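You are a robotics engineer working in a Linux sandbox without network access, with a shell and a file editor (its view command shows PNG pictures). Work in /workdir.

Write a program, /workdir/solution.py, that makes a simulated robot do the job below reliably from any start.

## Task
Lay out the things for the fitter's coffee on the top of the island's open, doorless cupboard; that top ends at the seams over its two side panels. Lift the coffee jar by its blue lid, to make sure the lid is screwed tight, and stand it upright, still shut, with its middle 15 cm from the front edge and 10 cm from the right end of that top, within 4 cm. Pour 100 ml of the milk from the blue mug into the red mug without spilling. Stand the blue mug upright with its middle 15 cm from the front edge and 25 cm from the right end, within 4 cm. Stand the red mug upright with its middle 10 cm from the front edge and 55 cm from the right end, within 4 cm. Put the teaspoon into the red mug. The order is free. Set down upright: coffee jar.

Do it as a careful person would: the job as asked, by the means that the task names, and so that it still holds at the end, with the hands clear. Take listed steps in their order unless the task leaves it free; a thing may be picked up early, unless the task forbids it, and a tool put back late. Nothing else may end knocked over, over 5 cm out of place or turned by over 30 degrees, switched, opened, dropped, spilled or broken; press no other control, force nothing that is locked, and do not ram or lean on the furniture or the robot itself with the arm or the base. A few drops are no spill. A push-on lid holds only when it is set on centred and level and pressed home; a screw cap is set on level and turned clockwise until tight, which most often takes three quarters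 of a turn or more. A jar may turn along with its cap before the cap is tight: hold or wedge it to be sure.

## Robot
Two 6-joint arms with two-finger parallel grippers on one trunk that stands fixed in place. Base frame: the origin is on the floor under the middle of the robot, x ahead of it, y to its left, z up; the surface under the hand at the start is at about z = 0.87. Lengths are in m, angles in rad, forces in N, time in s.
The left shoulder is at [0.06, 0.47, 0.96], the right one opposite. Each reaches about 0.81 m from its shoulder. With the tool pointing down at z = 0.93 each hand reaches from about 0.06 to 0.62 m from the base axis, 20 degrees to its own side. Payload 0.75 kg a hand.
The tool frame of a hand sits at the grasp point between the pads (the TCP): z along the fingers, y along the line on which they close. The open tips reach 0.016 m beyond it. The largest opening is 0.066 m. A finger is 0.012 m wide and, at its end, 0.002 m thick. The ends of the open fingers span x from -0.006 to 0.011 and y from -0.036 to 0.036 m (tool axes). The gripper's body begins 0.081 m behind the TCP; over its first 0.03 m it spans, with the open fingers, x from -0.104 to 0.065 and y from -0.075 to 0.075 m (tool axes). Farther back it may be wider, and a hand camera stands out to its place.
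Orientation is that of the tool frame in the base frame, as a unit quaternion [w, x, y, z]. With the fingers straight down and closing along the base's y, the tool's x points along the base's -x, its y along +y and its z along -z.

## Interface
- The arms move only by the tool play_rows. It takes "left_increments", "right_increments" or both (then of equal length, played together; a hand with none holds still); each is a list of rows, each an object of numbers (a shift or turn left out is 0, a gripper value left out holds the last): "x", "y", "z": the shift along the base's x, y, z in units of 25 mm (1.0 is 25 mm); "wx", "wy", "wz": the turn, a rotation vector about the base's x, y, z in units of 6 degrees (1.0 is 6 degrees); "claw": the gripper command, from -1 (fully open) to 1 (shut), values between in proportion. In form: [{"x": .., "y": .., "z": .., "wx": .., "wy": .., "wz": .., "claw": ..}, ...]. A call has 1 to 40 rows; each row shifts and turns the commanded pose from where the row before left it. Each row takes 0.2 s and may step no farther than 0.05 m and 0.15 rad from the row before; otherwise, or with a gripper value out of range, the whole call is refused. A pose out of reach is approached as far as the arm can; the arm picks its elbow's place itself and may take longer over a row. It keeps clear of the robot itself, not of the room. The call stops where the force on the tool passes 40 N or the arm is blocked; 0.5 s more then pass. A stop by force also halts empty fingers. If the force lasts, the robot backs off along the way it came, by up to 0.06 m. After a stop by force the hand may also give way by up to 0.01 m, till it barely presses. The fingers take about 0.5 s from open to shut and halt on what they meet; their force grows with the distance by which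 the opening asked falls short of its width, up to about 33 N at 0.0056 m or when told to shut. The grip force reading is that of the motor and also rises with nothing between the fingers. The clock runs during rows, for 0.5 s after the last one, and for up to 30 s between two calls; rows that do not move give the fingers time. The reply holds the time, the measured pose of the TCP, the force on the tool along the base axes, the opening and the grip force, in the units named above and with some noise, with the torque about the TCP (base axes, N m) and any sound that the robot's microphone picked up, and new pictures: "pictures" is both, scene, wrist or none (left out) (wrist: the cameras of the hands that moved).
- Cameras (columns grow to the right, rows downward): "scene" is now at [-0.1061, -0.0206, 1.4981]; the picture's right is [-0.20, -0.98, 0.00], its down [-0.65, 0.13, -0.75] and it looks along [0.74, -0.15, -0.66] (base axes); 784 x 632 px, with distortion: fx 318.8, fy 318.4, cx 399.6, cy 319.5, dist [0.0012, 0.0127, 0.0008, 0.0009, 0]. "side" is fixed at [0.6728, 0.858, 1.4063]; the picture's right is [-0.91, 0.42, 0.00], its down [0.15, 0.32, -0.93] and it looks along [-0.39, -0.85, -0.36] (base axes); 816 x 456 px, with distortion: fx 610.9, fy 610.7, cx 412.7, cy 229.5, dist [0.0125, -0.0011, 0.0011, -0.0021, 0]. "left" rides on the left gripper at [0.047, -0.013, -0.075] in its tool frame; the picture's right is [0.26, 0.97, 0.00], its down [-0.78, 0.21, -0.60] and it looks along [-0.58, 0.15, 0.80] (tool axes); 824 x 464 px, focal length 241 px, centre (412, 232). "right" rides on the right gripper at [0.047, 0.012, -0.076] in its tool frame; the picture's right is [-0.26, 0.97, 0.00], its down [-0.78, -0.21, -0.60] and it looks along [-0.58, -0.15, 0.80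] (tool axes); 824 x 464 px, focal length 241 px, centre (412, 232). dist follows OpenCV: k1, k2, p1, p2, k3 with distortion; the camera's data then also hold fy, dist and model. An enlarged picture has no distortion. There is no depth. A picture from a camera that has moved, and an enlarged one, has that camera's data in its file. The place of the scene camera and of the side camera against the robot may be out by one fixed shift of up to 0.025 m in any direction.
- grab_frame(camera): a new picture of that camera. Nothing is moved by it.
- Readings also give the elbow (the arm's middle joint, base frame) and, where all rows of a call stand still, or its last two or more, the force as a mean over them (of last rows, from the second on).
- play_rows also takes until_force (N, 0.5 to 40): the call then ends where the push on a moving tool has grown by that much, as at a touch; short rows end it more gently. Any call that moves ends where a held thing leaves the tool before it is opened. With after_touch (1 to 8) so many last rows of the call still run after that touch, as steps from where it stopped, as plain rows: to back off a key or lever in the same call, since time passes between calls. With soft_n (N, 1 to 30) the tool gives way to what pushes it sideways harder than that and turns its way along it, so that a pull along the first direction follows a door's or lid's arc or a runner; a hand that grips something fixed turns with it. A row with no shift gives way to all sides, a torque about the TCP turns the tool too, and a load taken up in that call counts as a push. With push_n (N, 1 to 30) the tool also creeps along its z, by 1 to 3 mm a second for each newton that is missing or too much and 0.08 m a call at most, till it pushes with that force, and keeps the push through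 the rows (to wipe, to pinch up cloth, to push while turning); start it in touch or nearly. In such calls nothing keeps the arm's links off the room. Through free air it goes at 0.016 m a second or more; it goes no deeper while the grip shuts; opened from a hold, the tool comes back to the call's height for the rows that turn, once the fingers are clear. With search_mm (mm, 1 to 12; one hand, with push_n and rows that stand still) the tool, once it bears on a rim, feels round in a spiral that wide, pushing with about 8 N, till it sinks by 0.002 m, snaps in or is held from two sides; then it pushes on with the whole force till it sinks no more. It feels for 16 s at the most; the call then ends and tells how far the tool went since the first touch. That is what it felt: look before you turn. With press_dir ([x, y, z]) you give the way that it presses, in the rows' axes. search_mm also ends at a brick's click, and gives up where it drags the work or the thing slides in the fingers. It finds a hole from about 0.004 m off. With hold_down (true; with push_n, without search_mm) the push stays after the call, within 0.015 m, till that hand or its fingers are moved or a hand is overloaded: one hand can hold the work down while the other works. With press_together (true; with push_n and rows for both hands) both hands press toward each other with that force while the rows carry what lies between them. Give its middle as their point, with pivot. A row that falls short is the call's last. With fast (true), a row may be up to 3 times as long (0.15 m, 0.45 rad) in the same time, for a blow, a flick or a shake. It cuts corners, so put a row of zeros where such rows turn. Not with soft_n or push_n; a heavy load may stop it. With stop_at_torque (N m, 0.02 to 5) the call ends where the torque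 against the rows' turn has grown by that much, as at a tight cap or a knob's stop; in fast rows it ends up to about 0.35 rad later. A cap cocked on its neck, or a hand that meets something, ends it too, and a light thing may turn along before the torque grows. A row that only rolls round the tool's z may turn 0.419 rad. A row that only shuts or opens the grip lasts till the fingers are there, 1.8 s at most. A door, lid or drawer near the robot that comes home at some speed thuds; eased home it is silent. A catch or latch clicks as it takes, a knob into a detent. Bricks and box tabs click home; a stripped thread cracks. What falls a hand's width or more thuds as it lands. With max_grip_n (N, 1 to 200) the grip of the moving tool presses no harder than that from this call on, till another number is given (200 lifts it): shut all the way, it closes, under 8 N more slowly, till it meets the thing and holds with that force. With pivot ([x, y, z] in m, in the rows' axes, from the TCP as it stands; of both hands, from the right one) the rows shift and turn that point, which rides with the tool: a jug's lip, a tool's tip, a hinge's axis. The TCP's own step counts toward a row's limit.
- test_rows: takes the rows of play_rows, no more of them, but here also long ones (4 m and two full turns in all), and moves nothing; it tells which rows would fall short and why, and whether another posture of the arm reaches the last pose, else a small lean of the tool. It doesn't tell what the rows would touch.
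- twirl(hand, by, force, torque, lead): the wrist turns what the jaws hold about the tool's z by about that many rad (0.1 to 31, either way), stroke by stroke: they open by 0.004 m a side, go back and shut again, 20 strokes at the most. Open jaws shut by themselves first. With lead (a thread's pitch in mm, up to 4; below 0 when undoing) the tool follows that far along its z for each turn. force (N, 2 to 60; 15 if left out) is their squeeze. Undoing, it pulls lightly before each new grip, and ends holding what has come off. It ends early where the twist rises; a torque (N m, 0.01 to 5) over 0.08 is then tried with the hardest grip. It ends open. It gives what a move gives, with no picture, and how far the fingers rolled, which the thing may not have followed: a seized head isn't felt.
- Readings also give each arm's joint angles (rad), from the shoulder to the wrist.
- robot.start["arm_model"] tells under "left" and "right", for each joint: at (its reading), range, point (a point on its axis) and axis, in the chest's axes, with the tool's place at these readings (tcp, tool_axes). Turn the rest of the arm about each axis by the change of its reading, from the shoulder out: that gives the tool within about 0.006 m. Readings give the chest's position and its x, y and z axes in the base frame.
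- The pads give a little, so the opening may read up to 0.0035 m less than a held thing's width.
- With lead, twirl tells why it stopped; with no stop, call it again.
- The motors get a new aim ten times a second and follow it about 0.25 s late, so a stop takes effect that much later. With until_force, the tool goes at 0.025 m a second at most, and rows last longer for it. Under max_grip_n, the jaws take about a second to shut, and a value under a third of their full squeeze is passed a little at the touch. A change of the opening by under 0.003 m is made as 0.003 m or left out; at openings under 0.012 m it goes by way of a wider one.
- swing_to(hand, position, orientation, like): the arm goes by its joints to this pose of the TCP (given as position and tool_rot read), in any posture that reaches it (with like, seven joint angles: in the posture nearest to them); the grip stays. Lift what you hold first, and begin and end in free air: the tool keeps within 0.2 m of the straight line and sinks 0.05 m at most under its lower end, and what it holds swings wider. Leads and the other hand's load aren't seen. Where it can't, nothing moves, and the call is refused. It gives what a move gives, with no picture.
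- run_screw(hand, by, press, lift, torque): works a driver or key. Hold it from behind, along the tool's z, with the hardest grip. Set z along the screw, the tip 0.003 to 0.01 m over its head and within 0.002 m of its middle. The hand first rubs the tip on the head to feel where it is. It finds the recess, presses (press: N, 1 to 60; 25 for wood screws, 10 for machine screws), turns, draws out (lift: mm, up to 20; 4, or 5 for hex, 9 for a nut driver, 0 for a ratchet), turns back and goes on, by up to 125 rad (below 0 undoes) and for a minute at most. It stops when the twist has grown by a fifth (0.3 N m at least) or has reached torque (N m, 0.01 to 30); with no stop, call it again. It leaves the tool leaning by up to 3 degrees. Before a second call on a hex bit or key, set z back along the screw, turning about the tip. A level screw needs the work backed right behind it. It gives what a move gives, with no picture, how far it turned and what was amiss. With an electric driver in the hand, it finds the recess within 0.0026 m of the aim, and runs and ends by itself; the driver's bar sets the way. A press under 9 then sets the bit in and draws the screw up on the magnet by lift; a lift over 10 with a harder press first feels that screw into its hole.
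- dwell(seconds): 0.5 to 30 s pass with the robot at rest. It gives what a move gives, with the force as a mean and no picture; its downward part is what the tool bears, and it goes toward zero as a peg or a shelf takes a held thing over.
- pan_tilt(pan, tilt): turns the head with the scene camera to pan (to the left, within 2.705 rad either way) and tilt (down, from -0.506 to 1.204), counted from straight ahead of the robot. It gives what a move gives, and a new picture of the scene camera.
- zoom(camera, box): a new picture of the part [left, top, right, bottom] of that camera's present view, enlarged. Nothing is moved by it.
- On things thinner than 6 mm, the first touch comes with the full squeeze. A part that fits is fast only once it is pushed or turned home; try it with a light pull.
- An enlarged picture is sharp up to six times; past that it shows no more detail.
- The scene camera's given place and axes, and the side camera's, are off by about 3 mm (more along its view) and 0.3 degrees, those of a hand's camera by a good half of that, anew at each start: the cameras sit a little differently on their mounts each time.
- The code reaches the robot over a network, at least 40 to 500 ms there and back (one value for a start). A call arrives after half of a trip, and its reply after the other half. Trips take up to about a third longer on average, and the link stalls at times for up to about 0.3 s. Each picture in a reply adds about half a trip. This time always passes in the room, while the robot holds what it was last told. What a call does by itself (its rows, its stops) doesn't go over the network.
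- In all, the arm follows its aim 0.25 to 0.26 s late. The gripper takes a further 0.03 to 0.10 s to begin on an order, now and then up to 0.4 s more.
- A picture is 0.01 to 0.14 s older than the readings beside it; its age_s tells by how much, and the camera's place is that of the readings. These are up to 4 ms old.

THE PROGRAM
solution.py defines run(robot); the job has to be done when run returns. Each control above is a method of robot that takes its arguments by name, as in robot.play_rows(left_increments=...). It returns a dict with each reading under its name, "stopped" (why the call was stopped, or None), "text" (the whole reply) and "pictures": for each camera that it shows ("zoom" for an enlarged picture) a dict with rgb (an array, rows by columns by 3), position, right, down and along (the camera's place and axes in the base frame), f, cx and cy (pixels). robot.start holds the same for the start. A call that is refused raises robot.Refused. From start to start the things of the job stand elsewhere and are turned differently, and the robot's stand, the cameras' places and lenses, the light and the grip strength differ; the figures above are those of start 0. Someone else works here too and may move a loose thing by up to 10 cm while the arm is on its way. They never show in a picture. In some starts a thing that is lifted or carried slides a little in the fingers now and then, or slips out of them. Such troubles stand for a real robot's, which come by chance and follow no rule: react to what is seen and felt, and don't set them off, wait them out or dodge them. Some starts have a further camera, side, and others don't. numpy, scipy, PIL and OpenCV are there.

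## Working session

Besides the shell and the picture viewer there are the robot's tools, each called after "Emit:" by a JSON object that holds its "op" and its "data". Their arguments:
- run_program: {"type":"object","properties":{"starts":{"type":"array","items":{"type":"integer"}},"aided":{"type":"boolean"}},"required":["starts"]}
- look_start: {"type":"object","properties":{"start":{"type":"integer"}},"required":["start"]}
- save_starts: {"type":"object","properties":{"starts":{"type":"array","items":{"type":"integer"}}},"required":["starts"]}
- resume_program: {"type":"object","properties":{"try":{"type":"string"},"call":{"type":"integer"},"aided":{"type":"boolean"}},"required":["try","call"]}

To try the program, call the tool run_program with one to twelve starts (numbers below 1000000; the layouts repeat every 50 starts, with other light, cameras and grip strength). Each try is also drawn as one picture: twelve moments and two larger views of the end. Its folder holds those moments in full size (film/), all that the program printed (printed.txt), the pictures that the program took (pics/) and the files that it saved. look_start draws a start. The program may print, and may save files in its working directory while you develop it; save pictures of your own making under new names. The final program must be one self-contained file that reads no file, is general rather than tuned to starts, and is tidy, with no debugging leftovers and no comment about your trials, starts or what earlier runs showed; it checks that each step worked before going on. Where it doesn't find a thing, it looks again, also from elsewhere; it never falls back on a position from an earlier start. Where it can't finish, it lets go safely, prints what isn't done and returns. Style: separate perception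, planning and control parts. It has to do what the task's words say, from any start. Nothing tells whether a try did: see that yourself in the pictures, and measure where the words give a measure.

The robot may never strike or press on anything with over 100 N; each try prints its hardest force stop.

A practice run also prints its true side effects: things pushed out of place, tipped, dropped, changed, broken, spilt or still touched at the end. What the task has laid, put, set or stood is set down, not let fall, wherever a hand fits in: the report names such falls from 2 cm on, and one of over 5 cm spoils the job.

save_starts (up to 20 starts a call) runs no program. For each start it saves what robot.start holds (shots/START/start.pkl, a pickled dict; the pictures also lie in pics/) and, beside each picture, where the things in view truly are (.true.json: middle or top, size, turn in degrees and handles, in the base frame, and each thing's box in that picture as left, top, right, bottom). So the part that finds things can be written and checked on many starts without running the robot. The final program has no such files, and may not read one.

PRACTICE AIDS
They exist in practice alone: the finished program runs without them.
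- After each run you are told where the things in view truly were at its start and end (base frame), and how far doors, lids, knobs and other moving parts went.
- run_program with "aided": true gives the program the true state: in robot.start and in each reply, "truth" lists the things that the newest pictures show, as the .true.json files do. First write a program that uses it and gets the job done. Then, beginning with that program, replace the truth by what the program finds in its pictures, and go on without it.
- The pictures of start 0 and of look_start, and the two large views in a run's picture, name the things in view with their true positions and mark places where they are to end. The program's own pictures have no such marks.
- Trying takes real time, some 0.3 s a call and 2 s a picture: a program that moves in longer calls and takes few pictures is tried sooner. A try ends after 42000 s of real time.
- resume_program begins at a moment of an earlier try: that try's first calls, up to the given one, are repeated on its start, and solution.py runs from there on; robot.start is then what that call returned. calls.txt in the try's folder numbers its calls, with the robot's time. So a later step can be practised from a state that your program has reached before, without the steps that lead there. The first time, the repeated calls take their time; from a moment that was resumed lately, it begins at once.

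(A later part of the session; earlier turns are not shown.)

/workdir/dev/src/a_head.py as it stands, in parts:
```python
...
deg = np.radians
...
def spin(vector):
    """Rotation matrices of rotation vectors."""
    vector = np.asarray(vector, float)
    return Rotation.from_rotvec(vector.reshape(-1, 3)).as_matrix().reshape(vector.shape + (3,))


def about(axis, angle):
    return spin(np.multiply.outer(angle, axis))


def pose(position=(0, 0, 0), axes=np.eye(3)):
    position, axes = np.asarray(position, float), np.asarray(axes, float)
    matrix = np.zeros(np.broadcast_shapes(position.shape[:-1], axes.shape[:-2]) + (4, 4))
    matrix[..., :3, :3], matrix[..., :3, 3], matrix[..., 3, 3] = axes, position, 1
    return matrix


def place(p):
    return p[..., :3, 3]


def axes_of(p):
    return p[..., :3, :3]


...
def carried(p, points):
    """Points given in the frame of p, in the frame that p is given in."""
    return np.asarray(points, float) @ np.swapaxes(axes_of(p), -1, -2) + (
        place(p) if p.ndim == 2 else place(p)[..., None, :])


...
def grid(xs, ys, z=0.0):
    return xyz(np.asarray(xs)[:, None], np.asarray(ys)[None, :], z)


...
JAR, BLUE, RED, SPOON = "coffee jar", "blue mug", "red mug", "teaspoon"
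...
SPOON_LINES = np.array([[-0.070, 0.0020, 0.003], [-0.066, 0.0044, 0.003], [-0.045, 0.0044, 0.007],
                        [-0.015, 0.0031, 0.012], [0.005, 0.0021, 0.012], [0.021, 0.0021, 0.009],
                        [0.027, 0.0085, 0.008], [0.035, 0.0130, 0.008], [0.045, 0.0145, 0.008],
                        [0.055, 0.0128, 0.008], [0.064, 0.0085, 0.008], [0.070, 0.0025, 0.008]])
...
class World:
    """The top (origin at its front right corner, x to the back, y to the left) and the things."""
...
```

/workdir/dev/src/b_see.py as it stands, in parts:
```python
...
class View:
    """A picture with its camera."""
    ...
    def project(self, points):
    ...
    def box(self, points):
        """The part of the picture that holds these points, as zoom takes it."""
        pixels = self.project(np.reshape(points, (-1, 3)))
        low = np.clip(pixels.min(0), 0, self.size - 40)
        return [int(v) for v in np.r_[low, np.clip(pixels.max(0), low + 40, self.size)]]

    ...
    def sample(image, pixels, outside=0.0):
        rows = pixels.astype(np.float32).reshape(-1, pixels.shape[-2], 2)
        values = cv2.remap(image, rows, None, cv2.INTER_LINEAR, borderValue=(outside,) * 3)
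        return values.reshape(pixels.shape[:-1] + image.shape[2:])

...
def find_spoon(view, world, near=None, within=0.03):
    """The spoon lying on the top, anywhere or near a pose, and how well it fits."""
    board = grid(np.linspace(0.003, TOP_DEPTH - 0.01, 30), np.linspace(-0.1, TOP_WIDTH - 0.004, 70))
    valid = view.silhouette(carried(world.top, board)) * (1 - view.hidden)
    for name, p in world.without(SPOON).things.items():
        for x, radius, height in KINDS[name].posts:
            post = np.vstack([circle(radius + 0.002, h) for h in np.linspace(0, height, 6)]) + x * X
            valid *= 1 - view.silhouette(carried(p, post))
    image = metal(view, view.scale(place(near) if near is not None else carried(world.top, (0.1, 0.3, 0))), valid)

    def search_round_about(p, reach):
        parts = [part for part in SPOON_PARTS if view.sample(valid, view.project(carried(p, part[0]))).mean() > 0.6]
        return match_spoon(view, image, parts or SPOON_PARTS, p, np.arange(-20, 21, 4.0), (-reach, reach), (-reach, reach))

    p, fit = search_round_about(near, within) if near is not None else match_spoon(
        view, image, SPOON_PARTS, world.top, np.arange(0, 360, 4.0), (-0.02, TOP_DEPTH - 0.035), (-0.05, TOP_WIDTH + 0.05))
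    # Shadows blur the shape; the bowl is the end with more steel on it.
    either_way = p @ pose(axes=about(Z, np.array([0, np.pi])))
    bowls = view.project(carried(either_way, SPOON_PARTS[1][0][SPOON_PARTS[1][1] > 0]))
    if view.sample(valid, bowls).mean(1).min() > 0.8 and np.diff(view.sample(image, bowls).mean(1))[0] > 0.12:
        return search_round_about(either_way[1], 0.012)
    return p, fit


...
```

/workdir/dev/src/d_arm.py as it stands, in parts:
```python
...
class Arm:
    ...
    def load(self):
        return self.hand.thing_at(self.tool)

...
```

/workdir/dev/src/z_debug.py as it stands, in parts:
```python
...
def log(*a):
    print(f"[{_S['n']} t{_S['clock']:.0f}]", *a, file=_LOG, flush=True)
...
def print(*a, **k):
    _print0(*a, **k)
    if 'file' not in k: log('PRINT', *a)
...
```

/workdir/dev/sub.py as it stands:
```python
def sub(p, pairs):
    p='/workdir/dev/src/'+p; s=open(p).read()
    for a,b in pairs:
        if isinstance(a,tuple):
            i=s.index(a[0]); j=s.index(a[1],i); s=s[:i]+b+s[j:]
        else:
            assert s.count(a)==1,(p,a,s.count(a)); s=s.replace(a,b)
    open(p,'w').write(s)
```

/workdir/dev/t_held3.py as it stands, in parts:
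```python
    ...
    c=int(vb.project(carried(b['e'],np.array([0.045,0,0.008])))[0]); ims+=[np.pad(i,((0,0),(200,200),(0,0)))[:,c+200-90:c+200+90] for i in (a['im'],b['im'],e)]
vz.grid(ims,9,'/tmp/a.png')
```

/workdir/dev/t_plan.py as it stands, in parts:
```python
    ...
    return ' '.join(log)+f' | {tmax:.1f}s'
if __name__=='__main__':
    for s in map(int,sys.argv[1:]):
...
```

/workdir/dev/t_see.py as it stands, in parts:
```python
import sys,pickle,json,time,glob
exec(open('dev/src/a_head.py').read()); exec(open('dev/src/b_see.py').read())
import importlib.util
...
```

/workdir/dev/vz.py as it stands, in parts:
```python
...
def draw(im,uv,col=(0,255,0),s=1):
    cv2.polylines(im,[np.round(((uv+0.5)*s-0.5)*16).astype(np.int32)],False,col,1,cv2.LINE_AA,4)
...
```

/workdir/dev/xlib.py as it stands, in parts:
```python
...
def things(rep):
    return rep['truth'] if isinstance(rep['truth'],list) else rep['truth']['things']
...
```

```bash
cd /workdir && ls runs | tail -8; cat runs/027_start5/log.txt | tail -90; cat dev/lk.py; cat dev/t_spoon.py
```

```text
026_start14
026_start3
026_start4
026_start9
027_start0
027_start11
027_start18
027_start5
[186 t292]  locate True 0.51 off [ -0.7 -14.5  -0.5] slant [ 1.3  0.  -0. ] tilt 0.9
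[190 t298]  touch exp 5.9 went 4.1 calls 3
[195 t309] survey coffee[150  97]-0 red[104 545]110 teaspoon[ 58 249]-79 blue[148 255]-60
[195 t309] PLAN left teaspoon Dip lean 30 az 180 end [330.  74.]
[198 t317]  sight teaspoon 0.66 off [-2.2 -7.8  0.4] slant [ 2. -0. -0.] head -82
[200 t321]  sight teaspoon 0.67 off [-3.7  1.8  0.4] slant [ 2. -0. -0.] head -81
[206 t328]  touch exp 8.6 went 9.8 calls 4
[207 t329]  shut w 8.3 shift [ 0.6  0.2 -0.4]
[208 t331]  hold 0.67 w 8.3 moved [0. 0. 0.] [0. 0. 0.]
[208 t331]   path z [ 37  98 132 149 161 171 178 185 191 198] tilt [ 0  1  9 21 32 43 53 62 68 73]
[209 t337]  hold 0.67 w 8.3 moved [0. 0. 0.] [0. 0. 0.]
[211 t337] PRINT While putting the spoon into the red mug: the red mug is not where it was seen.
[211 t337] RECOVER [('teaspoon', True, 0.0083), (None, False, 0.066)] fit 0.14
[212 t337]   path z [215 260 227 200 178 158 139 119  60] tilt [73 73 65 55 43 30 15  0  0]
[213 t344]  locate False 0.76 off [-3.7  1.8  0.4] slant [ 2. -0. -0.] tilt 0.7
[224 t355]  touch exp 0.0 went 18.1 calls 10
[229 t364] survey coffee[150  97]0 red[104 545]110 blue[148 255]-60 teaspoon[212 535]-73
[232 t370] PRINT While putting the spoon into the red mug: the red mug may have been moved.
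[232 t370] RECOVER [(None, False, 0.066), (None, False, 0.066)] fit 0.86
[234 t375] survey coffee[150  97]-0 red[104 545]110 blue[148 255]-60 teaspoon[212 535]-73
[237 t381]  sight red 0.87 off [ -1.7 -18.5   0.7] slant [ 1.7  0.  -0. ] head 110
[238 t386]  standing 210 0.27
[238 t386]  standing 335 0.26
[238 t386] PLAN left teaspoon Dip lean 30 az 180 end [330.  74.]
[241 t391]  sight teaspoon 0.62 off [ -3.6 -14.4   0.7] slant [ 1.7  0.  -0. ] head -79
[243 t394]  sight teaspoon 0.66 off [-6.2 -0.8  0.7] slant [ 1.7  0.  -0. ] head -80
[249 t401]  touch exp 11.3 went 11.6 calls 4
[250 t402]  shut w 8.3 shift [ 1.5  1.  -0.1]
[251 t404]  hold 0.66 w 8.5 moved [0. 0. 0.] [0. 0. 0.]
[251 t404]   path z [ 37  89 124 159 195 237 284 267 217] tilt [ 0  5 22 37 51 62 71 74 74]
[252 t412]  hold 0.66 w 8.0 moved [0. 0. 0.] [0. 0. 0.]
[254 t412]  sight red 0.34 off [  3.  -14.8  -1.3] slant [ 1.8  0.1 -0. ] head 110
[258 t416]   move left [-2.6 -0.8  0.7] [-0.4 -2.4  0.1] [-0.1 -0.  -3.1] [ 0.5 -0.7  1.6]
[259 t416]  sight red 0.41 off [  3.7 -14.2  -2.5] slant [ 1.8  0.1 -0. ] head 110
[263 t418]  HELD fit 0.15 swing [-0.2 12.   2. ] tilt 86 true 115
[263 t418] PRINT While putting the spoon into the red mug: the spoon's bowl can't be seen under the fingers.
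[263 t418] RECOVER [('teaspoon', True, 0.008), (None, False, 0.066)] fit 0.41
[264 t418]   path z [216 261 225 195 172 151 132 100  40] tilt [73 73 65 54 41 26 10  0  0]
[265 t427] STOPPED stopped in row 35 (left hand): the held thing left the tool; the commanded pose  [[0.466, 0.185, 0.927], [0.268, -0.51, 1.164]]
[265 t427] PRINT While freeing the left arm: the teaspoon slipped out of the fingers.
[279 t458] survey coffee[150  97]-0 red[104 545]110 blue[148 255]-60 teaspoon[222 491]-88
[282 t463]  sight red 0.85 off [ -1.6 -18.8   0.7] slant [ 1.9  0.  -0. ] head 110
[283 t468]  standing 195 0.33
[283 t468]  standing 310 0.27
[283 t468] PLAN left teaspoon Dip lean 30 az 180 end [345.  74.]
[286 t473] PRINT While putting the spoon into the red mug: the teaspoon may have been moved.
[286 t473] RECOVER [(None, False, 0.066), (None, False, 0.066)] fit 0.67
[297 t508] survey coffee[150  97]-0 red[104 545]110 blue[148 255]-60 teaspoon[219 508]-88
[300 t513]  sight red 0.84 off [ -1.4 -18.4   0.6] slant [ 1.8 -0.  -0. ] head 110
[301 t518]  standing 195 0.38
[301 t518]  standing 315 0.33
[301 t518] PLAN left teaspoon Dip lean 15 az 180 end [ 0. 74.]
[304 t523]  sight teaspoon 0.74 off [ -7.2 -15.4   0.6] slant [ 1.8 -0.  -0. ] head -89
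[308 t528]  sight teaspoon 0.69 off [-6.8 -8.7  0.6] slant [ 1.8 -0.  -0. ] head -89
[315 t536]  touch exp 11.3 went 10.9 calls 4
[316 t538]  shut w 4.0 shift [ 0.  -0.4  1.5]
[316 t538] PRINT While putting the spoon into the red mug: the fingers missed the teaspoon or have it askew.
[316 t538] RECOVER [('teaspoon', False, 0.004), (None, False, 0.066)] fit 0.69
[321 t548] survey coffee[150  97]0 red[104 545]110 blue[148 255]-60 teaspoon[208 505]-82
[324 t554]  sight red 0.86 off [ -1.7 -19.2   0.3] slant [ 1.8  0.  -0. ] head 110
[325 t559]  standing 190 0.30
[325 t559]  standing 325 0.35
[325 t559] PRINT While putting the spoon into the red mug: no way was found to handle the teaspoon.
[325 t559] RECOVER [(None, False, 0.0658), (None, False, 0.066)] fit 0.86
[326 t559] survey coffee[150  97]0 red[104 545]110 blue[148 255]-60 teaspoon[205 503]-77
[329 t566]  sight red 0.84 off [ -1.4 -19.3   0.5] slant [ 1.9  0.1 -0. ] head 110
[330 t571]  standing 220 0.29
[330 t571]  standing 325 0.39
[330 t571] PRINT While putting the spoon into the red mug: no way was found to handle the teaspoon.
[330 t571] RECOVER [(None, False, 0.0658), (None, False, 0.066)] fit 0.84
[331 t571] survey coffee[150  97]0 red[104 545]110 blue[148 255]-60 teaspoon[200 500]-70
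[334 t578]  sight red 0.83 off [ -1.1 -18.9   0.6] slant [ 1.8  0.1 -0. ] head 110
[335 t583]  standing 195 0.38
[335 t583]  standing 330 0.36
[335 t583] PRINT While putting the spoon into the red mug: no way was found to handle the teaspoon.
[335 t583] RECOVER [(None, False, 0.0658), (None, False, 0.066)] fit 0.83
[336 t583] survey coffee[150  97]-0 red[104 545]110 blue[148 255]-60 teaspoon[200 500]-71
[339 t590]  sight red 0.82 off [ -1.3 -19.1   0.3] slant [ 1.9  0.1 -0. ] head 110
[340 t595]  standing 195 0.34
[340 t595]  standing 330 0.34
[340 t595] PRINT While putting the spoon into the red mug: no way was found to handle the teaspoon.
[340 t595] RECOVER [(None, False, 0.0658), (None, False, 0.066)] fit 0.82
[341 t595] survey coffee[150  97]0 red[104 545]110 blue[148 255]-60 teaspoon[200 500]-71
[344 t602]  sight red 0.82 off [ -1.5 -19.2   0.6] slant [ 2.   0.1 -0. ] head 110
[345 t606]  standing 220 0.30
[345 t606]  standing 325 0.37
[345 t606] PRINT While putting the spoon into the red mug: no way was found to handle the teaspoon.
[345 t606] RECOVER [(None, False, 0.0658), (None, False, 0.066)] fit 0.82
[346 t606] survey coffee[150  97]0 red[104 545]110 blue[148 255]-60 teaspoon[200 500]-71
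[346 t606] PRINT Not done: putting the spoon into the red mug.
import sys,pickle,glob,time
for f in 'a_head b_see c_plan d_arm e_job'.split(): exec(open(f'/workdir/dev/src/{f}.py').read())
sys.path.insert(0,'/workdir/dev'); import vz
np.set_printoptions(precision=1,suppress=True,linewidth=200)
def looks(run,*tags):
    out=[]
    for d in pickle.load(open(f'/workdir/runs/{run}/looks.pkl','rb')):
        if d['tag'] in tags:
            c=d['camera']; v=View(dict(rgb=d['rgb'],position=place(c),right=c[:3,0],down=c[:3,1],along=c[:3,2],f=d['focal'][0],fy=d['focal'][1],cx=d['centre'][0]+.5,cy=d['centre'][1]+.5))
            v.hidden=(d['hidden'] if d['hidden'].ndim==2 else np.unpackbits(d['hidden'])[:v.hidden.size].reshape(v.hidden.shape)).astype(np.float32); d['view']=v; d['im']=np.ascontiguousarray(d['rgb']).copy(); out.append(d)
    return out
def crop(d,pts,m=0):
    b=d['view'].box(pts); return d['im'][b[1]:b[3],b[0]:b[2]]
exec(open('/workdir/dev/lk.py').read())
import json,re
def test(tag,pic):
    v=View(pic); feet=grid(np.arange(0.15,0.68,0.007),np.arange(-0.55,0.42,0.007),TABLE).reshape(-1,3)
    f={n:best_fit(v,KINDS[n],search_round(v,KINDS[n],feet),0.002,0.03) for n in GOALS}
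    good=[place(p)[2]-TABLE for p,q in f.values() if q>0.6]; v.camera=shifted(v.camera,-(np.median(good) if good else 0)*Z); w=World(find_top(v))
    if w.top is None: return print(tag,'no top',end='; ')
    for n,(p,q) in f.items():
        if q>0.4:
            p=on_table(fit_round(v,KINDS[n],on_table(p),.002,.001)[0]); w.things[n]=with_handle(p,handle_votes(v,n,p)) if n in MUGS else p
    t=time.time(); p,q=find_spoon(v,w); t=time.time()-t; v.hide(around(SPOON,p,0.012)); p2,q2=find_spoon(v,w)
    print(tag,(w.on_top(place(p))[:2]*1e3).astype(int),f'{q:.2f}/{q2:.2f} {t:.1f}s',end='; ',flush=True)
for s in (0,1,5,6,7,9): test(f'o{s}',pickle.load(open(f'/workdir/runs/010_start{s}/data.pkl','rb'))['over'])
for r in ('017_start0','017_start3','017_start4','017_start6','014_start2'):
    fs=sorted(glob.glob(f'/workdir/runs/{r}/pics/*zoom.png'))
    if fs: test(r,vz.load(fs[0][:-4]))
for s in range(20): test(f's{s}',pickle.load(open(f'/workdir/shots/{s}/start.pkl','rb'))['pictures']['scene'])
```

```bash
cd /workdir && for r in runs/02[3-7]_start*; do echo == $r; grep -E "PLAN.*teaspoon|sight teaspoon|HELD|standing |PRINT" $r/log.txt | cut -c1-150; done | tail -170
```

```text
[334 t620] PRINT While putting the spoon into the red mug: the spoon has swung in the fingers and has to be taken anew.
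[366 t689]  standing 160 0.27
[366 t689]  standing 125 0.60
[366 t689] PLAN right teaspoon Dip lean 15 az 180 end [90. 74.]
[369 t696]  sight teaspoon 0.84 off [-10.7  -1.3   0.7] slant [-1.2  0.2  0. ] head 18
[373 t703]  sight teaspoon 0.80 off [-14.7  -2.7   0.7] slant [-1.2  0.2  0. ] head 18
[392 t729]  HELD fit 0.66 swing [-0.3 18.   2. ] tilt 92 true 73
[392 t729] PRINT While putting the spoon into the red mug: the spoon has swung in the fingers and has to be taken anew.
[424 t799]  standing 115 0.20
[424 t799]  standing 125 0.60
[424 t799] PLAN right teaspoon Dip lean 15 az 180 end [90. 74.]
[427 t805]  sight teaspoon 0.84 off [-10.1  -1.    0.7] slant [-1.3  0.   0. ] head 17
[432 t814]  sight teaspoon 0.81 off [-15.   -2.7   0.7] slant [-1.3  0.   0. ] head 17
[452 t839]  HELD fit 0.62 swing [-0.4 19.5  2. ] tilt 94 true 73
[452 t839] PRINT While putting the spoon into the red mug: the spoon has swung in the fingers and has to be taken anew.
[485 t910]  standing 270 0.23
[485 t910]  standing 125 0.60
[485 t910] PLAN right teaspoon Dip lean 15 az 180 end [90. 74.]
[488 t916]  sight teaspoon 0.86 off [-14.4  -1.1   0.7] slant [-1.6 -0.6  0. ] head 19
[493 t924]  sight teaspoon 0.82 off [-15.4  -2.4   0.7] slant [-1.6 -0.6  0. ] head 19
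[514 t950]  HELD fit 0.60 swing [-0.3 18.   2. ] tilt 92 true 75
[514 t950] PRINT While putting the spoon into the red mug: the spoon has swung in the fingers and has to be taken anew.
[547 t1022]  standing 270 0.22
[547 t1022]  standing 125 0.60
[547 t1022] PLAN right teaspoon Dip lean 15 az 180 end [90. 74.]
[550 t1029]  sight teaspoon 0.85 off [-14.1  -0.5   0.7] slant [-1.8 -0.6  0. ] head 18
[553 t1035]  sight teaspoon 0.83 off [-15.9  -2.4   0.7] slant [-1.8 -0.6  0. ] head 18
[573 t1063]  HELD fit 0.57 swing [-0.3 18.   2. ] tilt 93 true 74
[573 t1063] PRINT While putting the spoon into the red mug: the spoon has swung in the fingers and has to be taken anew.
[605 t1134]  standing 340 0.27
[605 t1134]  standing 125 0.60
[605 t1134] PLAN right teaspoon Dip lean 15 az 180 end [90. 74.]
[608 t1140]  sight teaspoon 0.86 off [-13.4  -1.5   0.7] slant [-1.3 -0.4  0. ] head 18
[610 t1146]  sight teaspoon 0.82 off [-15.5  -2.4   0.7] slant [-1.3 -0.4  0. ] head 18
[629 t1170]  HELD fit 0.58 swing [-0.  31.5 -0. ] tilt 106 true 77
[629 t1170] PRINT While putting the spoon into the red mug: the spoon has swung in the fingers and has to be taken anew.
[660 t1236]  standing 345 0.21
[660 t1236]  standing 125 0.60
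[660 t1236] PRINT While putting the spoon into the red mug: no way was found to handle the teaspoon.
[677 t1275]  standing 270 0.22
[677 t1275]  standing 125 0.60
[677 t1275] PRINT While putting the spoon into the red mug: no way was found to handle the teaspoon.
[694 t1314]  standing 210 0.33
[694 t1314]  standing 125 0.60
[694 t1314] PRINT While putting the spoon into the red mug: no way was found to handle the teaspoon.
[711 t1353]  standing 160 0.21
[711 t1353]  standing 125 0.60
[711 t1353] PRINT While putting the spoon into the red mug: no way was found to handle the teaspoon.
[724 t1381] PRINT While standing the blue mug in its place: a thing can't be found.
[737 t1410] PRINT While standing the blue mug in its place: a thing can't be found.
[750 t1438] PRINT While standing the blue mug in its place: a thing can't be found.
[763 t1467] PRINT While standing the blue mug in its place: a thing can't be found.
[776 t1495] PRINT While pouring the milk: the mugs are not ready.
[789 t1523] PRINT While pouring the milk: the mugs are not ready.
[802 t1551] PRINT While pouring the milk: the mugs are not ready.
[815 t1580] PRINT While pouring the milk: the mugs are not ready.
[832 t1618]  standing 160 0.20
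[832 t1618]  standing 125 0.60
[832 t1618] PRINT While putting the spoon into the red mug: no way was found to handle the teaspoon.
[849 t1657]  standing 160 0.26
[849 t1657]  standing 125 0.60
[849 t1657] PRINT While putting the spoon into the red mug: no way was found to handle the teaspoon.
[866 t1695]  standing 115 0.20
[866 t1695]  standing 120 0.60
[866 t1695] PRINT While putting the spoon into the red mug: no way was found to handle the teaspoon.
[883 t1734]  standing 215 0.20
[883 t1734]  standing 125 0.60
[883 t1734] PRINT While putting the spoon into the red mug: no way was found to handle the teaspoon.
[896 t1762] PRINT While standing the blue mug in its place: a thing can't be found.
[909 t1789] PRINT While standing the blue mug in its place: a thing can't be found.
[922 t1818] PRINT While standing the blue mug in its place: a thing can't be found.
[935 t1846] PRINT While standing the blue mug in its place: a thing can't be found.
[948 t1874] PRINT While pouring the milk: the mugs are not ready.
[961 t1902] PRINT While pouring the milk: the mugs are not ready.
[974 t1930] PRINT While pouring the milk: the mugs are not ready.
[987 t1958] PRINT While pouring the milk: the mugs are not ready.
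[1004 t1997]  standing 160 0.23
[1004 t1997]  standing 120 0.60
[1004 t1997] PRINT While putting the spoon into the red mug: no way was found to handle the teaspoon.
[1021 t2036]  standing 210 0.40
[1021 t2036]  standing 125 0.60
[1021 t2036] PRINT While putting the spoon into the red mug: no way was found to handle the teaspoon.
[1038 t2075]  standing 210 0.24
[1038 t2075]  standing 125 0.60
[1038 t2075] PRINT While putting the spoon into the red mug: no way was found to handle the teaspoon.
[1055 t2114]  standing 270 0.20
[1055 t2114]  standing 125 0.60
[1055 t2114] PRINT While putting the spoon into the red mug: no way was found to handle the teaspoon.
[1068 t2143] PRINT While standing the blue mug in its place: a thing can't be found.
[1081 t2171] PRINT While standing the blue mug in its place: a thing can't be found.
[1094 t2200] PRINT While standing the blue mug in its place: a thing can't be found.
[1107 t2228] PRINT While standing the blue mug in its place: a thing can't be found.
[1120 t2256] PRINT Not done: pouring the milk; putting the spoon into the red mug; standing the blue mug in its place.
== runs/027_start0
[46 t65] PRINT While standing the red mug in its place: something was moved.
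[74 t115] PLAN right teaspoon Put lean 0 az 180 end [ 58. 290.]
[77 t124]  sight teaspoon 0.80 off [-7.3  7.1  0.8] slant [ 1.2 -0.4  0. ] head -87
[79 t128]  sight teaspoon 0.80 off [-7.2  7.3  0.8] slant [ 1.2 -0.4  0. ] head -87
[174 t306] PLAN right teaspoon Dip lean 15 az 180 end [90. 81.]
[177 t314]  sight teaspoon 0.70 off [-10.   11.8   0.7] slant [ 0.7 -0.   0. ] head -79
[181 t319]  sight teaspoon 0.65 off [-10.5  13.3   0.7] slant [ 0.7 -0.   0. ] head -80
[198 t340]  HELD fit 0.56 swing [ 0.  -1.5  2. ] tilt 80 true 84
[210 t370]  standing 65 1.00
[210 t370]  standing 70 1.00
[211 t370] PRINT The coffee things are laid out.
== runs/027_start11
[64 t108] PLAN right teaspoon Put lean 0 az 180 end [ 58. 250.]
[67 t116]  sight teaspoon 0.85 off [ 6.7 -5.1  0.9] slant [ 0.2 -1.4 -0. ] head -65
[71 t122]  sight teaspoon 0.81 off [ 5.1 -4.6  0.9] slant [ 0.2 -1.4 -0. ] head -65
[164 t308] PLAN left teaspoon Dip lean 30 az 180 end [345.  74.]
[167 t317]  sight teaspoon 0.68 off [ 6.  -9.6 -0.2] slant [ 1.1 -1.3 -0. ] head -78
[172 t324]  sight teaspoon 0.68 off [ 4.6 -3.4 -0.2] slant [ 1.1 -1.3 -0. ] head -77
[190 t352]  HELD fit 0.74 swing [-0. -0.  2.] tilt 75 true 74
[201 t383]  standing 320 0.80
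[201 t383]  standing 325 1.00
[202 t383] PRINT The coffee things are laid out.
== runs/027_start18
[157 t256] PLAN left teaspoon Put lean 15 az 180 end [109. 390.]
[160 t263]  sight teaspoon 0.68 off [  2.  -28.   -0.2] slant [ 1.6 -2.8 -0. ] head -77
[163 t267]  sight teaspoon 0.64 off [ -1.6 -21.1  -0.2] slant [ 1.6 -2.8 -0. ] head -77
[189 t301] PLAN left teaspoon Dip lean 15 az 180 end [270.  74.]
[192 t308]  sight teaspoon 0.63 off [ -4.9 -25.1  -0.2] slant [ 1.6 -2.8 -0. ] head -21
[196 t314]  sight teaspoon 0.62 off [-12.4 -22.3  -0.2] slant [ 1.6 -2.8 -0. ] head -21
[213 t334]  HELD fit 0.53 swing [0. 0. 0.] tilt 74 true 77
[225 t358]  standing 205 0.60
[225 t358]  standing 260 0.70
[226 t358] PRINT The coffee things are laid out.
== runs/027_start5
[91 t131] PLAN right teaspoon Put lean 0 az 180 end [ 58. 250.]
[94 t139]  sight teaspoon 0.78 off [ -0.8 -15.    1.3] slant [ 1.2 -0.2 -0. ] head -50
[99 t145]  sight teaspoon 0.70 off [ -0.5 -14.8   1.3] slant [ 1.2 -0.2 -0. ] head -50
[195 t309] PLAN left teaspoon Dip lean 30 az 180 end [330.  74.]
[198 t317]  sight teaspoon 0.66 off [-2.2 -7.8  0.4] slant [ 2. -0. -0.] head -82
[200 t321]  sight teaspoon 0.67 off [-3.7  1.8  0.4] slant [ 2. -0. -0.] head -81
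[211 t337] PRINT While putting the spoon into the red mug: the red mug is not where it was seen.
[232 t370] PRINT While putting the spoon into the red mug: the red mug may have been moved.
[238 t386]  standing 210 0.27
[238 t386]  standing 335 0.26
[238 t386] PLAN left teaspoon Dip lean 30 az 180 end [330.  74.]
[241 t391]  sight teaspoon 0.62 off [ -3.6 -14.4   0.7] slant [ 1.7  0.  -0. ] head -79
[243 t394]  sight teaspoon 0.66 off [-6.2 -0.8  0.7] slant [ 1.7  0.  -0. ] head -80
[263 t418]  HELD fit 0.15 swing [-0.2 12.   2. ] tilt 86 true 115
[263 t418] PRINT While putting the spoon into the red mug: the spoon's bowl can't be seen under the fingers.
[265 t427] PRINT While freeing the left arm: the teaspoon slipped out of the fingers.
[283 t468]  standing 195 0.33
[283 t468]  standing 310 0.27
[283 t468] PLAN left teaspoon Dip lean 30 az 180 end [345.  74.]
[286 t473] PRINT While putting the spoon into the red mug: the teaspoon may have been moved.
[301 t518]  standing 195 0.38
[301 t518]  standing 315 0.33
[301 t518] PLAN left teaspoon Dip lean 15 az 180 end [ 0. 74.]
[304 t523]  sight teaspoon 0.74 off [ -7.2 -15.4   0.6] slant [ 1.8 -0.  -0. ] head -89
[308 t528]  sight teaspoon 0.69 off [-6.8 -8.7  0.6] slant [ 1.8 -0.  -0. ] head -89
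[316 t538] PRINT While putting the spoon into the red mug: the fingers missed the teaspoon or have it askew.
[325 t559]  standing 190 0.30
[325 t559]  standing 325 0.35
[325 t559] PRINT While putting the spoon into the red mug: no way was found to handle the teaspoon.
[330 t571]  standing 220 0.29
[330 t571]  standing 325 0.39
[330 t571] PRINT While putting the spoon into the red mug: no way was found to handle the teaspoon.
[335 t583]  standing 195 0.38
[335 t583]  standing 330 0.36
[335 t583] PRINT While putting the spoon into the red mug: no way was found to handle the teaspoon.
[340 t595]  standing 195 0.34
[340 t595]  standing 330 0.34
[340 t595] PRINT While putting the spoon into the red mug: no way was found to handle the teaspoon.
[345 t606]  standing 220 0.30
[345 t606]  standing 325 0.37
[345 t606] PRINT While putting the spoon into the red mug: no way was found to handle the teaspoon.
[346 t606] PRINT Not done: putting the spoon into the red mug.grep: runs/023_start2/log.txt: No such file or directory
grep: runs/024_start2/log.txt: No such file or directory
```

```bash
cd /workdir && cat dev/vz.py; for r in runs/02[5-7]_start*; do echo $r $(ls $r/pics 2>/dev/null | wc -l); done; ls runs/027_start5/pics | sed -n 1,12p; cat runs/027_start5/pics/232_zoom.json; grep -n "zoom" runs/027_start5/calls.txt | sed -n 1,5p; ls runs/027_start5
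```

```text
import cv2, numpy as np, json, pickle
def load(path):
    c=json.load(open(path+'.json')); c={k:(np.array(v) if isinstance(v,list) else v) for k,v in c.items()}
    c['rgb']=cv2.imread(path+'.png')[:,:,::-1].copy(); return c
def proj(c,P):
    d=np.atleast_2d(P)-c['position']; z=d@c['along']; x=d@c['right']/z; y=d@c['down']/z
    if 'dist' in c:
        k1,k2,p1,p2,k3=c['dist']; r=x*x+y*y; g=1+k1*r+k2*r*r+k3*r**3
        x,y=x*g+2*p1*x*y+p2*(r+2*x*x),y*g+p1*(r+2*y*y)+2*p2*x*y
    return np.c_[c['f']*x+c['cx'],c.get('fy',c['f'])*y+c['cy']]
def circ(c,r,z,n=90):
    a=np.linspace(0,2*np.pi,n); return np.c_[c[0]+r*np.cos(a),c[1]+r*np.sin(a),np.full(n,z)]
def draw(im,uv,col=(0,255,0),s=1):
    cv2.polylines(im,[np.round(((uv+0.5)*s-0.5)*16).astype(np.int32)],False,col,1,cv2.LINE_AA,4)
def axis(t):
    y=np.radians(t['yaw']); return np.array(t['centre'][:2])-0.019*np.array([np.cos(y),np.sin(y)])
def grid(ims,n,path,h=None):
    if h: ims=[cv2.resize(i,None,fx=h/i.shape[0],fy=h/i.shape[0],interpolation=cv2.INTER_AREA) for i in ims]
    H=max(i.shape[0] for i in ims); W=max(i.shape[1] for i in ims)
    ims=[cv2.copyMakeBorder(i,0,H-i.shape[0],0,W-i.shape[1],0) for i in ims]
    while len(ims)%n: ims.append(ims[0]*0)
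    cv2.imwrite(path,np.vstack([np.hstack(ims[i:i+n]) for i in range(0,len(ims),n)])[:,:,::-1])
def plot(series,W=600,H=170,title=''):
    im=np.full((H,W,3),255,np.uint8); xs=np.concatenate([np.asarray(s[0],float) for s in series]); ys=np.concatenate([np.asarray(s[1],float) for s in series])
    x0,x1,y0,y1=xs.min(),xs.max()+1e-9,np.nanmin(ys),np.nanmax(ys)+1e-9
    f=lambda x,y:np.c_[40+(np.asarray(x)-x0)/(x1-x0)*(W-50),H-15-(np.asarray(y)-y0)/(y1-y0)*(H-25)]
    def ticks(a,b,n):
        s=10**np.floor(np.log10((b-a)/n)); s*=[k for k in(1,2,5,10) if (b-a)/(s*k)<=n][0]; return np.arange(np.ceil(a/s)*s,b,s)
    for y in ticks(y0,y1,7):
        v=int(f([x0],[y])[0,1]); cv2.line(im,(40,v),(W,v),(220,220,220)); cv2.putText(im,f'{y:.4g}',(0,v+4),0,0.35,(0,0,0))
    for x in ticks(x0,x1,12):
        v=int(f([x],[y0])[0,0]); cv2.line(im,(v,0),(v,H-15),(230,230,230)); cv2.putText(im,f'{x:.4g}',(v-8,H-3),0,0.35,(0,0,0))
    for s,c in zip(series,[(0,0,255),(255,0,0),(0,150,0),(200,0,200),(0,170,200),(0,0,0)]*5):
        uv=f(s[0],s[1]); uv=uv[np.isfinite(uv).all(1)]
        if len(s)<3: draw(im,uv,c)
        if len(uv)<200 or len(s)>2:
            for u in uv: cv2.circle(im,tuple(u.astype(int)),2,c,-1)
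    cv2.putText(im,title,(45,12),0,0.4,(0,0,0)); return im
runs/025_start11 172
runs/025_start13 158
runs/025_start14 298
runs/025_start17 160
runs/025_start2 154
runs/025_start9 520
runs/026_start1 214
runs/026_start11 368
runs/026_start14 152
runs/026_start3 218
runs/026_start4 202
runs/026_start9 1124
runs/027_start0 150
runs/027_start11 148
runs/027_start18 164
runs/027_start5 264
000_left.json
000_left.png
000_right.json
000_right.png
000_scene.json
000_scene.png
000_side.json
000_side.png
004_scene.json
004_scene.png
005_zoom.json
005_zoom.png
{"position": [0.2691, 0.0145, 1.0073], "right": [0.907, 0.4043, -0.1183], "down": [0.2757, -0.3571, 0.8925], "along": [0.3186, -0.842, -0.4353], "f": 526.8, "cx": 406.5, "cy": 444.3, "age_s": 0.033}4:4 7.3 s zoom
5:5 8.1 s zoom
7:7 15.0 s zoom
8:8 16.4 s zoom
11:11 19.1 s zoom
calls.txt
film
film.png
log.txt
looks.pkl
pics
printed.txt
solution.py
```

```bash
cd /workdir && sed -n 190,204p runs/027_start5/calls.txt; wc -l runs/027_start5/calls.txt; grep -c zoom runs/027_start5/calls.txt; ls runs/027_start5/pics/*zoom.png | wc -l; ls runs/027_start5/pics/*zoom.png | sed -n 60,75p
```

```text
190 298.1 s play_rows
191 298.9 s play_rows
192 300.7 s play_rows
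193 303.1 s play_rows
194 308.7 s play_rows
195 308.8 s zoom
196 317.3 s play_rows
197 317.4 s zoom
198 318.8 s zoom
199 320.6 s play_rows
200 320.8 s zoom
201 322.1 s play_rows
202 323.3 s play_rows
203 324.7 s play_rows
204 325.7 s play_rows
346 runs/027_start5/calls.txt
121
121
runs/027_start5/pics/209_zoom.png
runs/027_start5/pics/214_zoom.png
runs/027_start5/pics/216_zoom.png
runs/027_start5/pics/217_zoom.png
runs/027_start5/pics/218_zoom.png
runs/027_start5/pics/228_zoom.png
runs/027_start5/pics/231_zoom.png
runs/027_start5/pics/232_zoom.png
runs/027_start5/pics/234_zoom.png
runs/027_start5/pics/245_zoom.png
runs/027_start5/pics/246_zoom.png
runs/027_start5/pics/247_zoom.png
runs/027_start5/pics/265_zoom.png
runs/027_start5/pics/266_zoom.png
runs/027_start5/pics/268_zoom.png
runs/027_start5/pics/271_zoom.png
```

```bash
cd /workdir && cat > dev/t_end.py <<'EOF'
exec(open('/workdir/dev/lk.py').read())
import re
def dataset(runs):
    for run in runs:
        calls=[int(l.split()[0]) for l in open(run+'/calls.txt') if l.strip().endswith('zoom')]
        pics=sorted(glob.glob(run+'/pics/*zoom.png'),key=lambda f:int(f.split('/')[-1].split('_')[0]))
        if len(pics)!=len(calls): continue
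        top=None; off=np.zeros(3)
        for l in open(run+'/log.txt'):
            n=int(l[1:].split()[0]); nums=lambda s:np.array([float(x) for x in re.findall(r'-?\d+\.?\d*',s)])
            if '] top ' in l: v=nums(l.split('top')[1]); top=pose(v[:3]*1e-3,about(Z,deg(v[3])))
            if '] survey' in l or '] MOVED' in l:
                w=World(top)
                for nm,a,h in re.findall(r'(\w+)\[([^\]]*)\](-?\d+)',l.split(']',1)[1]):
                    nm={'coffee':JAR,'blue':BLUE,'red':RED,'teaspoon':SPOON}[nm]
                    w.things[nm]=pose(carried(top,np.r_[nums(a)*1e-3,0]),about(Z,deg(float(h))))
            if 'PLAN' in l: plan=l.split('PLAN')[1].split('az')[0]
            if 'sight teaspoon' in l and SPOON in w.things:
                v=View(vz.load(pics[calls.index(n)][:-4])); o=nums(l.split('off')[1].split('slant')[0])*1e-3; s=nums(l.split('slant')[1].split('head')[0])
                v.camera=pose(place(v.camera)-o,spin(deg(s)).T@axes_of(v.camera))
                yield run,n,plan,v,w
if __name__=='__main__':
    ims=[]
    for run,n,plan,v,w in dataset(sys.argv[1:]):
        p,q=find_spoon(v,w,w.things[SPOON],0.02)
        im=v.rgb.astype(np.uint8).copy()
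        o=np.vstack([SPOON_LINES,(SPOON_LINES*(1,-1,1))[::-1],SPOON_LINES[:1]])
        vz.draw(im,v.project(carried(p,o)))
        b=v.box(carried(p,grid((-0.09,0.085),(-0.025,0.025),0.005)))
        im=im[b[1]:b[3],b[0]:b[2]]; k=260/max(im.shape[:2]); im=cv2.resize(im,None,fx=k,fy=k,interpolation=cv2.INTER_AREA)
        cv2.putText(im,f"{run.split('/')[-1][1:].replace('_start','/')} {n} {plan.split()[-1]} {q:.2f}",(2,12),0,0.4,(255,255,0)); ims.append(im)
    vz.grid(ims[:28],7,'/tmp/a.png'); print(len(ims))
EOF
python3 dev/t_end.py runs/027_start5 runs/027_start18 runs/027_start11 runs/027_start0 runs/026_start1 runs/026_start3
```

```text
36
```

View /tmp/a.png

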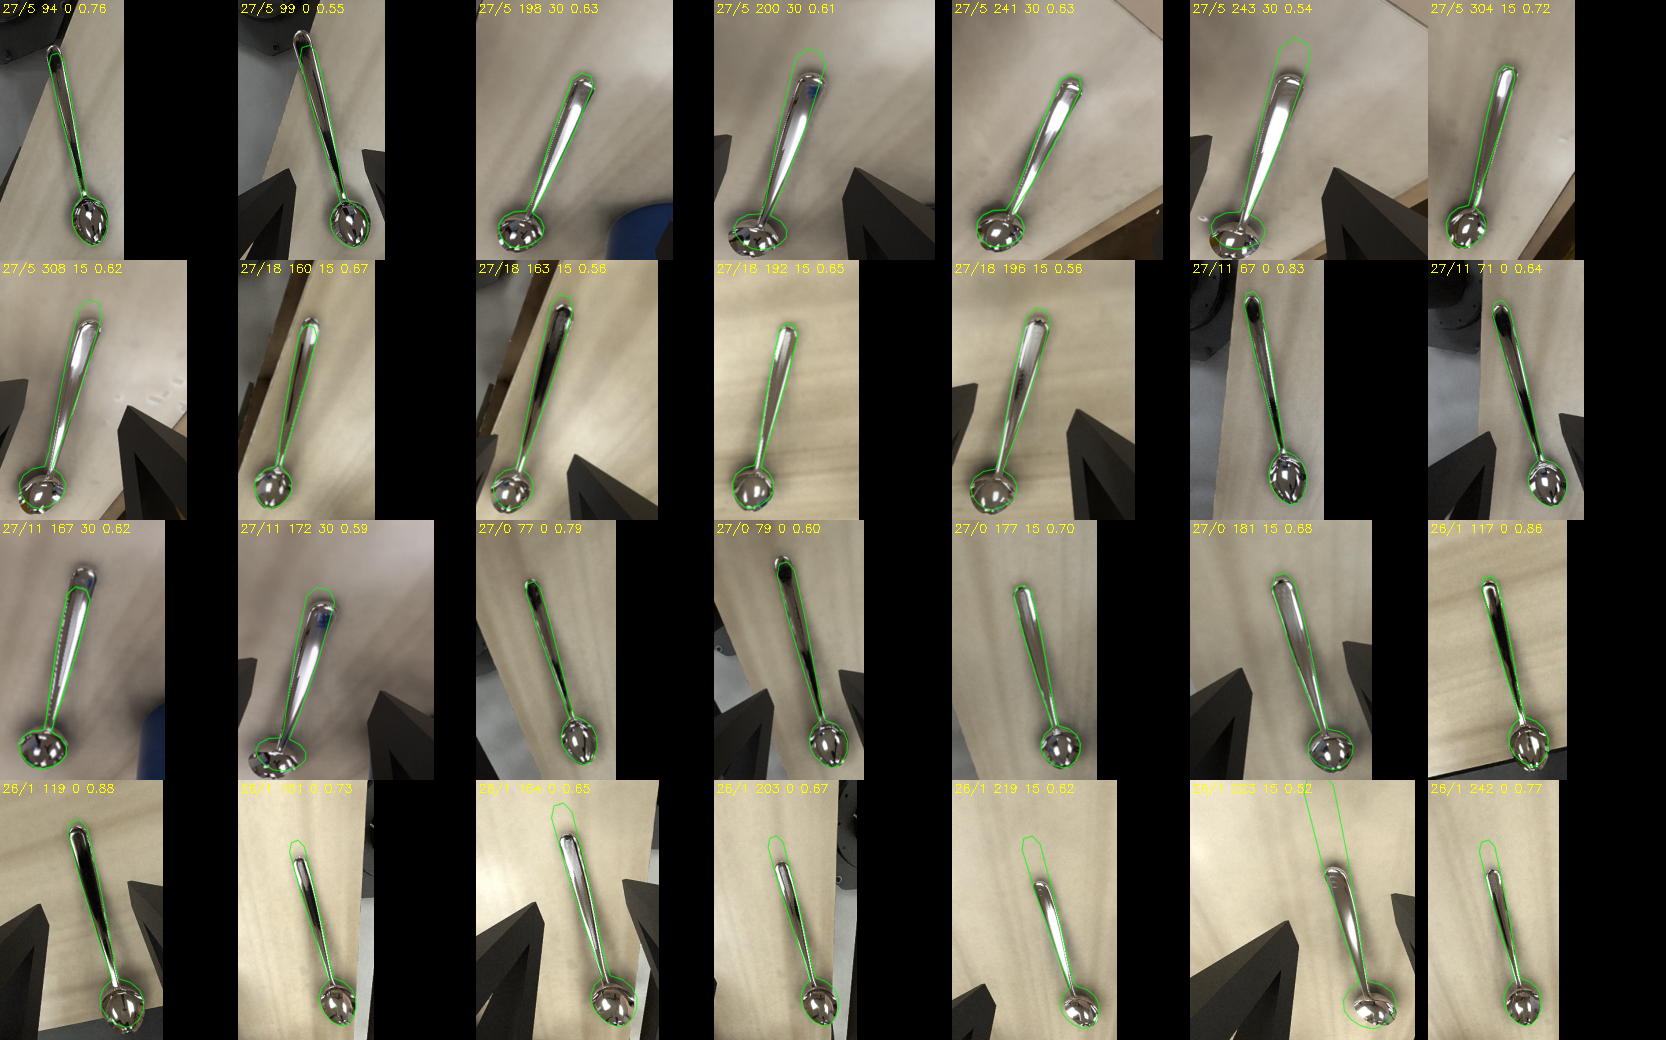

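```bash
cd /workdir && cat > /tmp/e.py <<'EOF'
exec(open('/workdir/dev/sub.py').read())
sub('b_see.py',[("""        return search_round_about(either_way[1], 0.012)
    return p, fit
""","""        p, fit = search_round_about(either_way[1], 0.012)
    return slid_to_handle_end(view, image, valid, p), fit


def slid_to_handle_end(view, image, valid, p):
    \"\"\"A slanting view leaves the spoon's place along its length vague, but for where its handle ends.\"\"\"
    slides = np.arange(-0.03, 0.04, 0.0005)
    pixels = view.project(carried(p, grid(SPOON_LINES[0, 0] + slides, np.linspace(-0.003, 0.003, 7), 0.004)))
    steel, shown = view.sample(image, pixels).mean(1), view.sample(valid, pixels).min(1)
    ahead = ndimage.uniform_filter1d(steel, 11, origin=-5)
    behind = np.r_[0, np.maximum.accumulate(ndimage.uniform_filter1d(steel, 5, origin=2))[:-1]]
    plainness = (ahead - behind) * ndimage.minimum_filter1d(shown, 17)
    return p @ pose(slides[np.argmax(plainness)] * X) if plainness.max() > 0.3 else p
""")])
EOF
python3 /tmp/e.py; python3 dev/t_end.py runs/027_start5 runs/027_start18 runs/027_start11 runs/027_start0 runs/026_start1 runs/026_start3
```

```text
36
```

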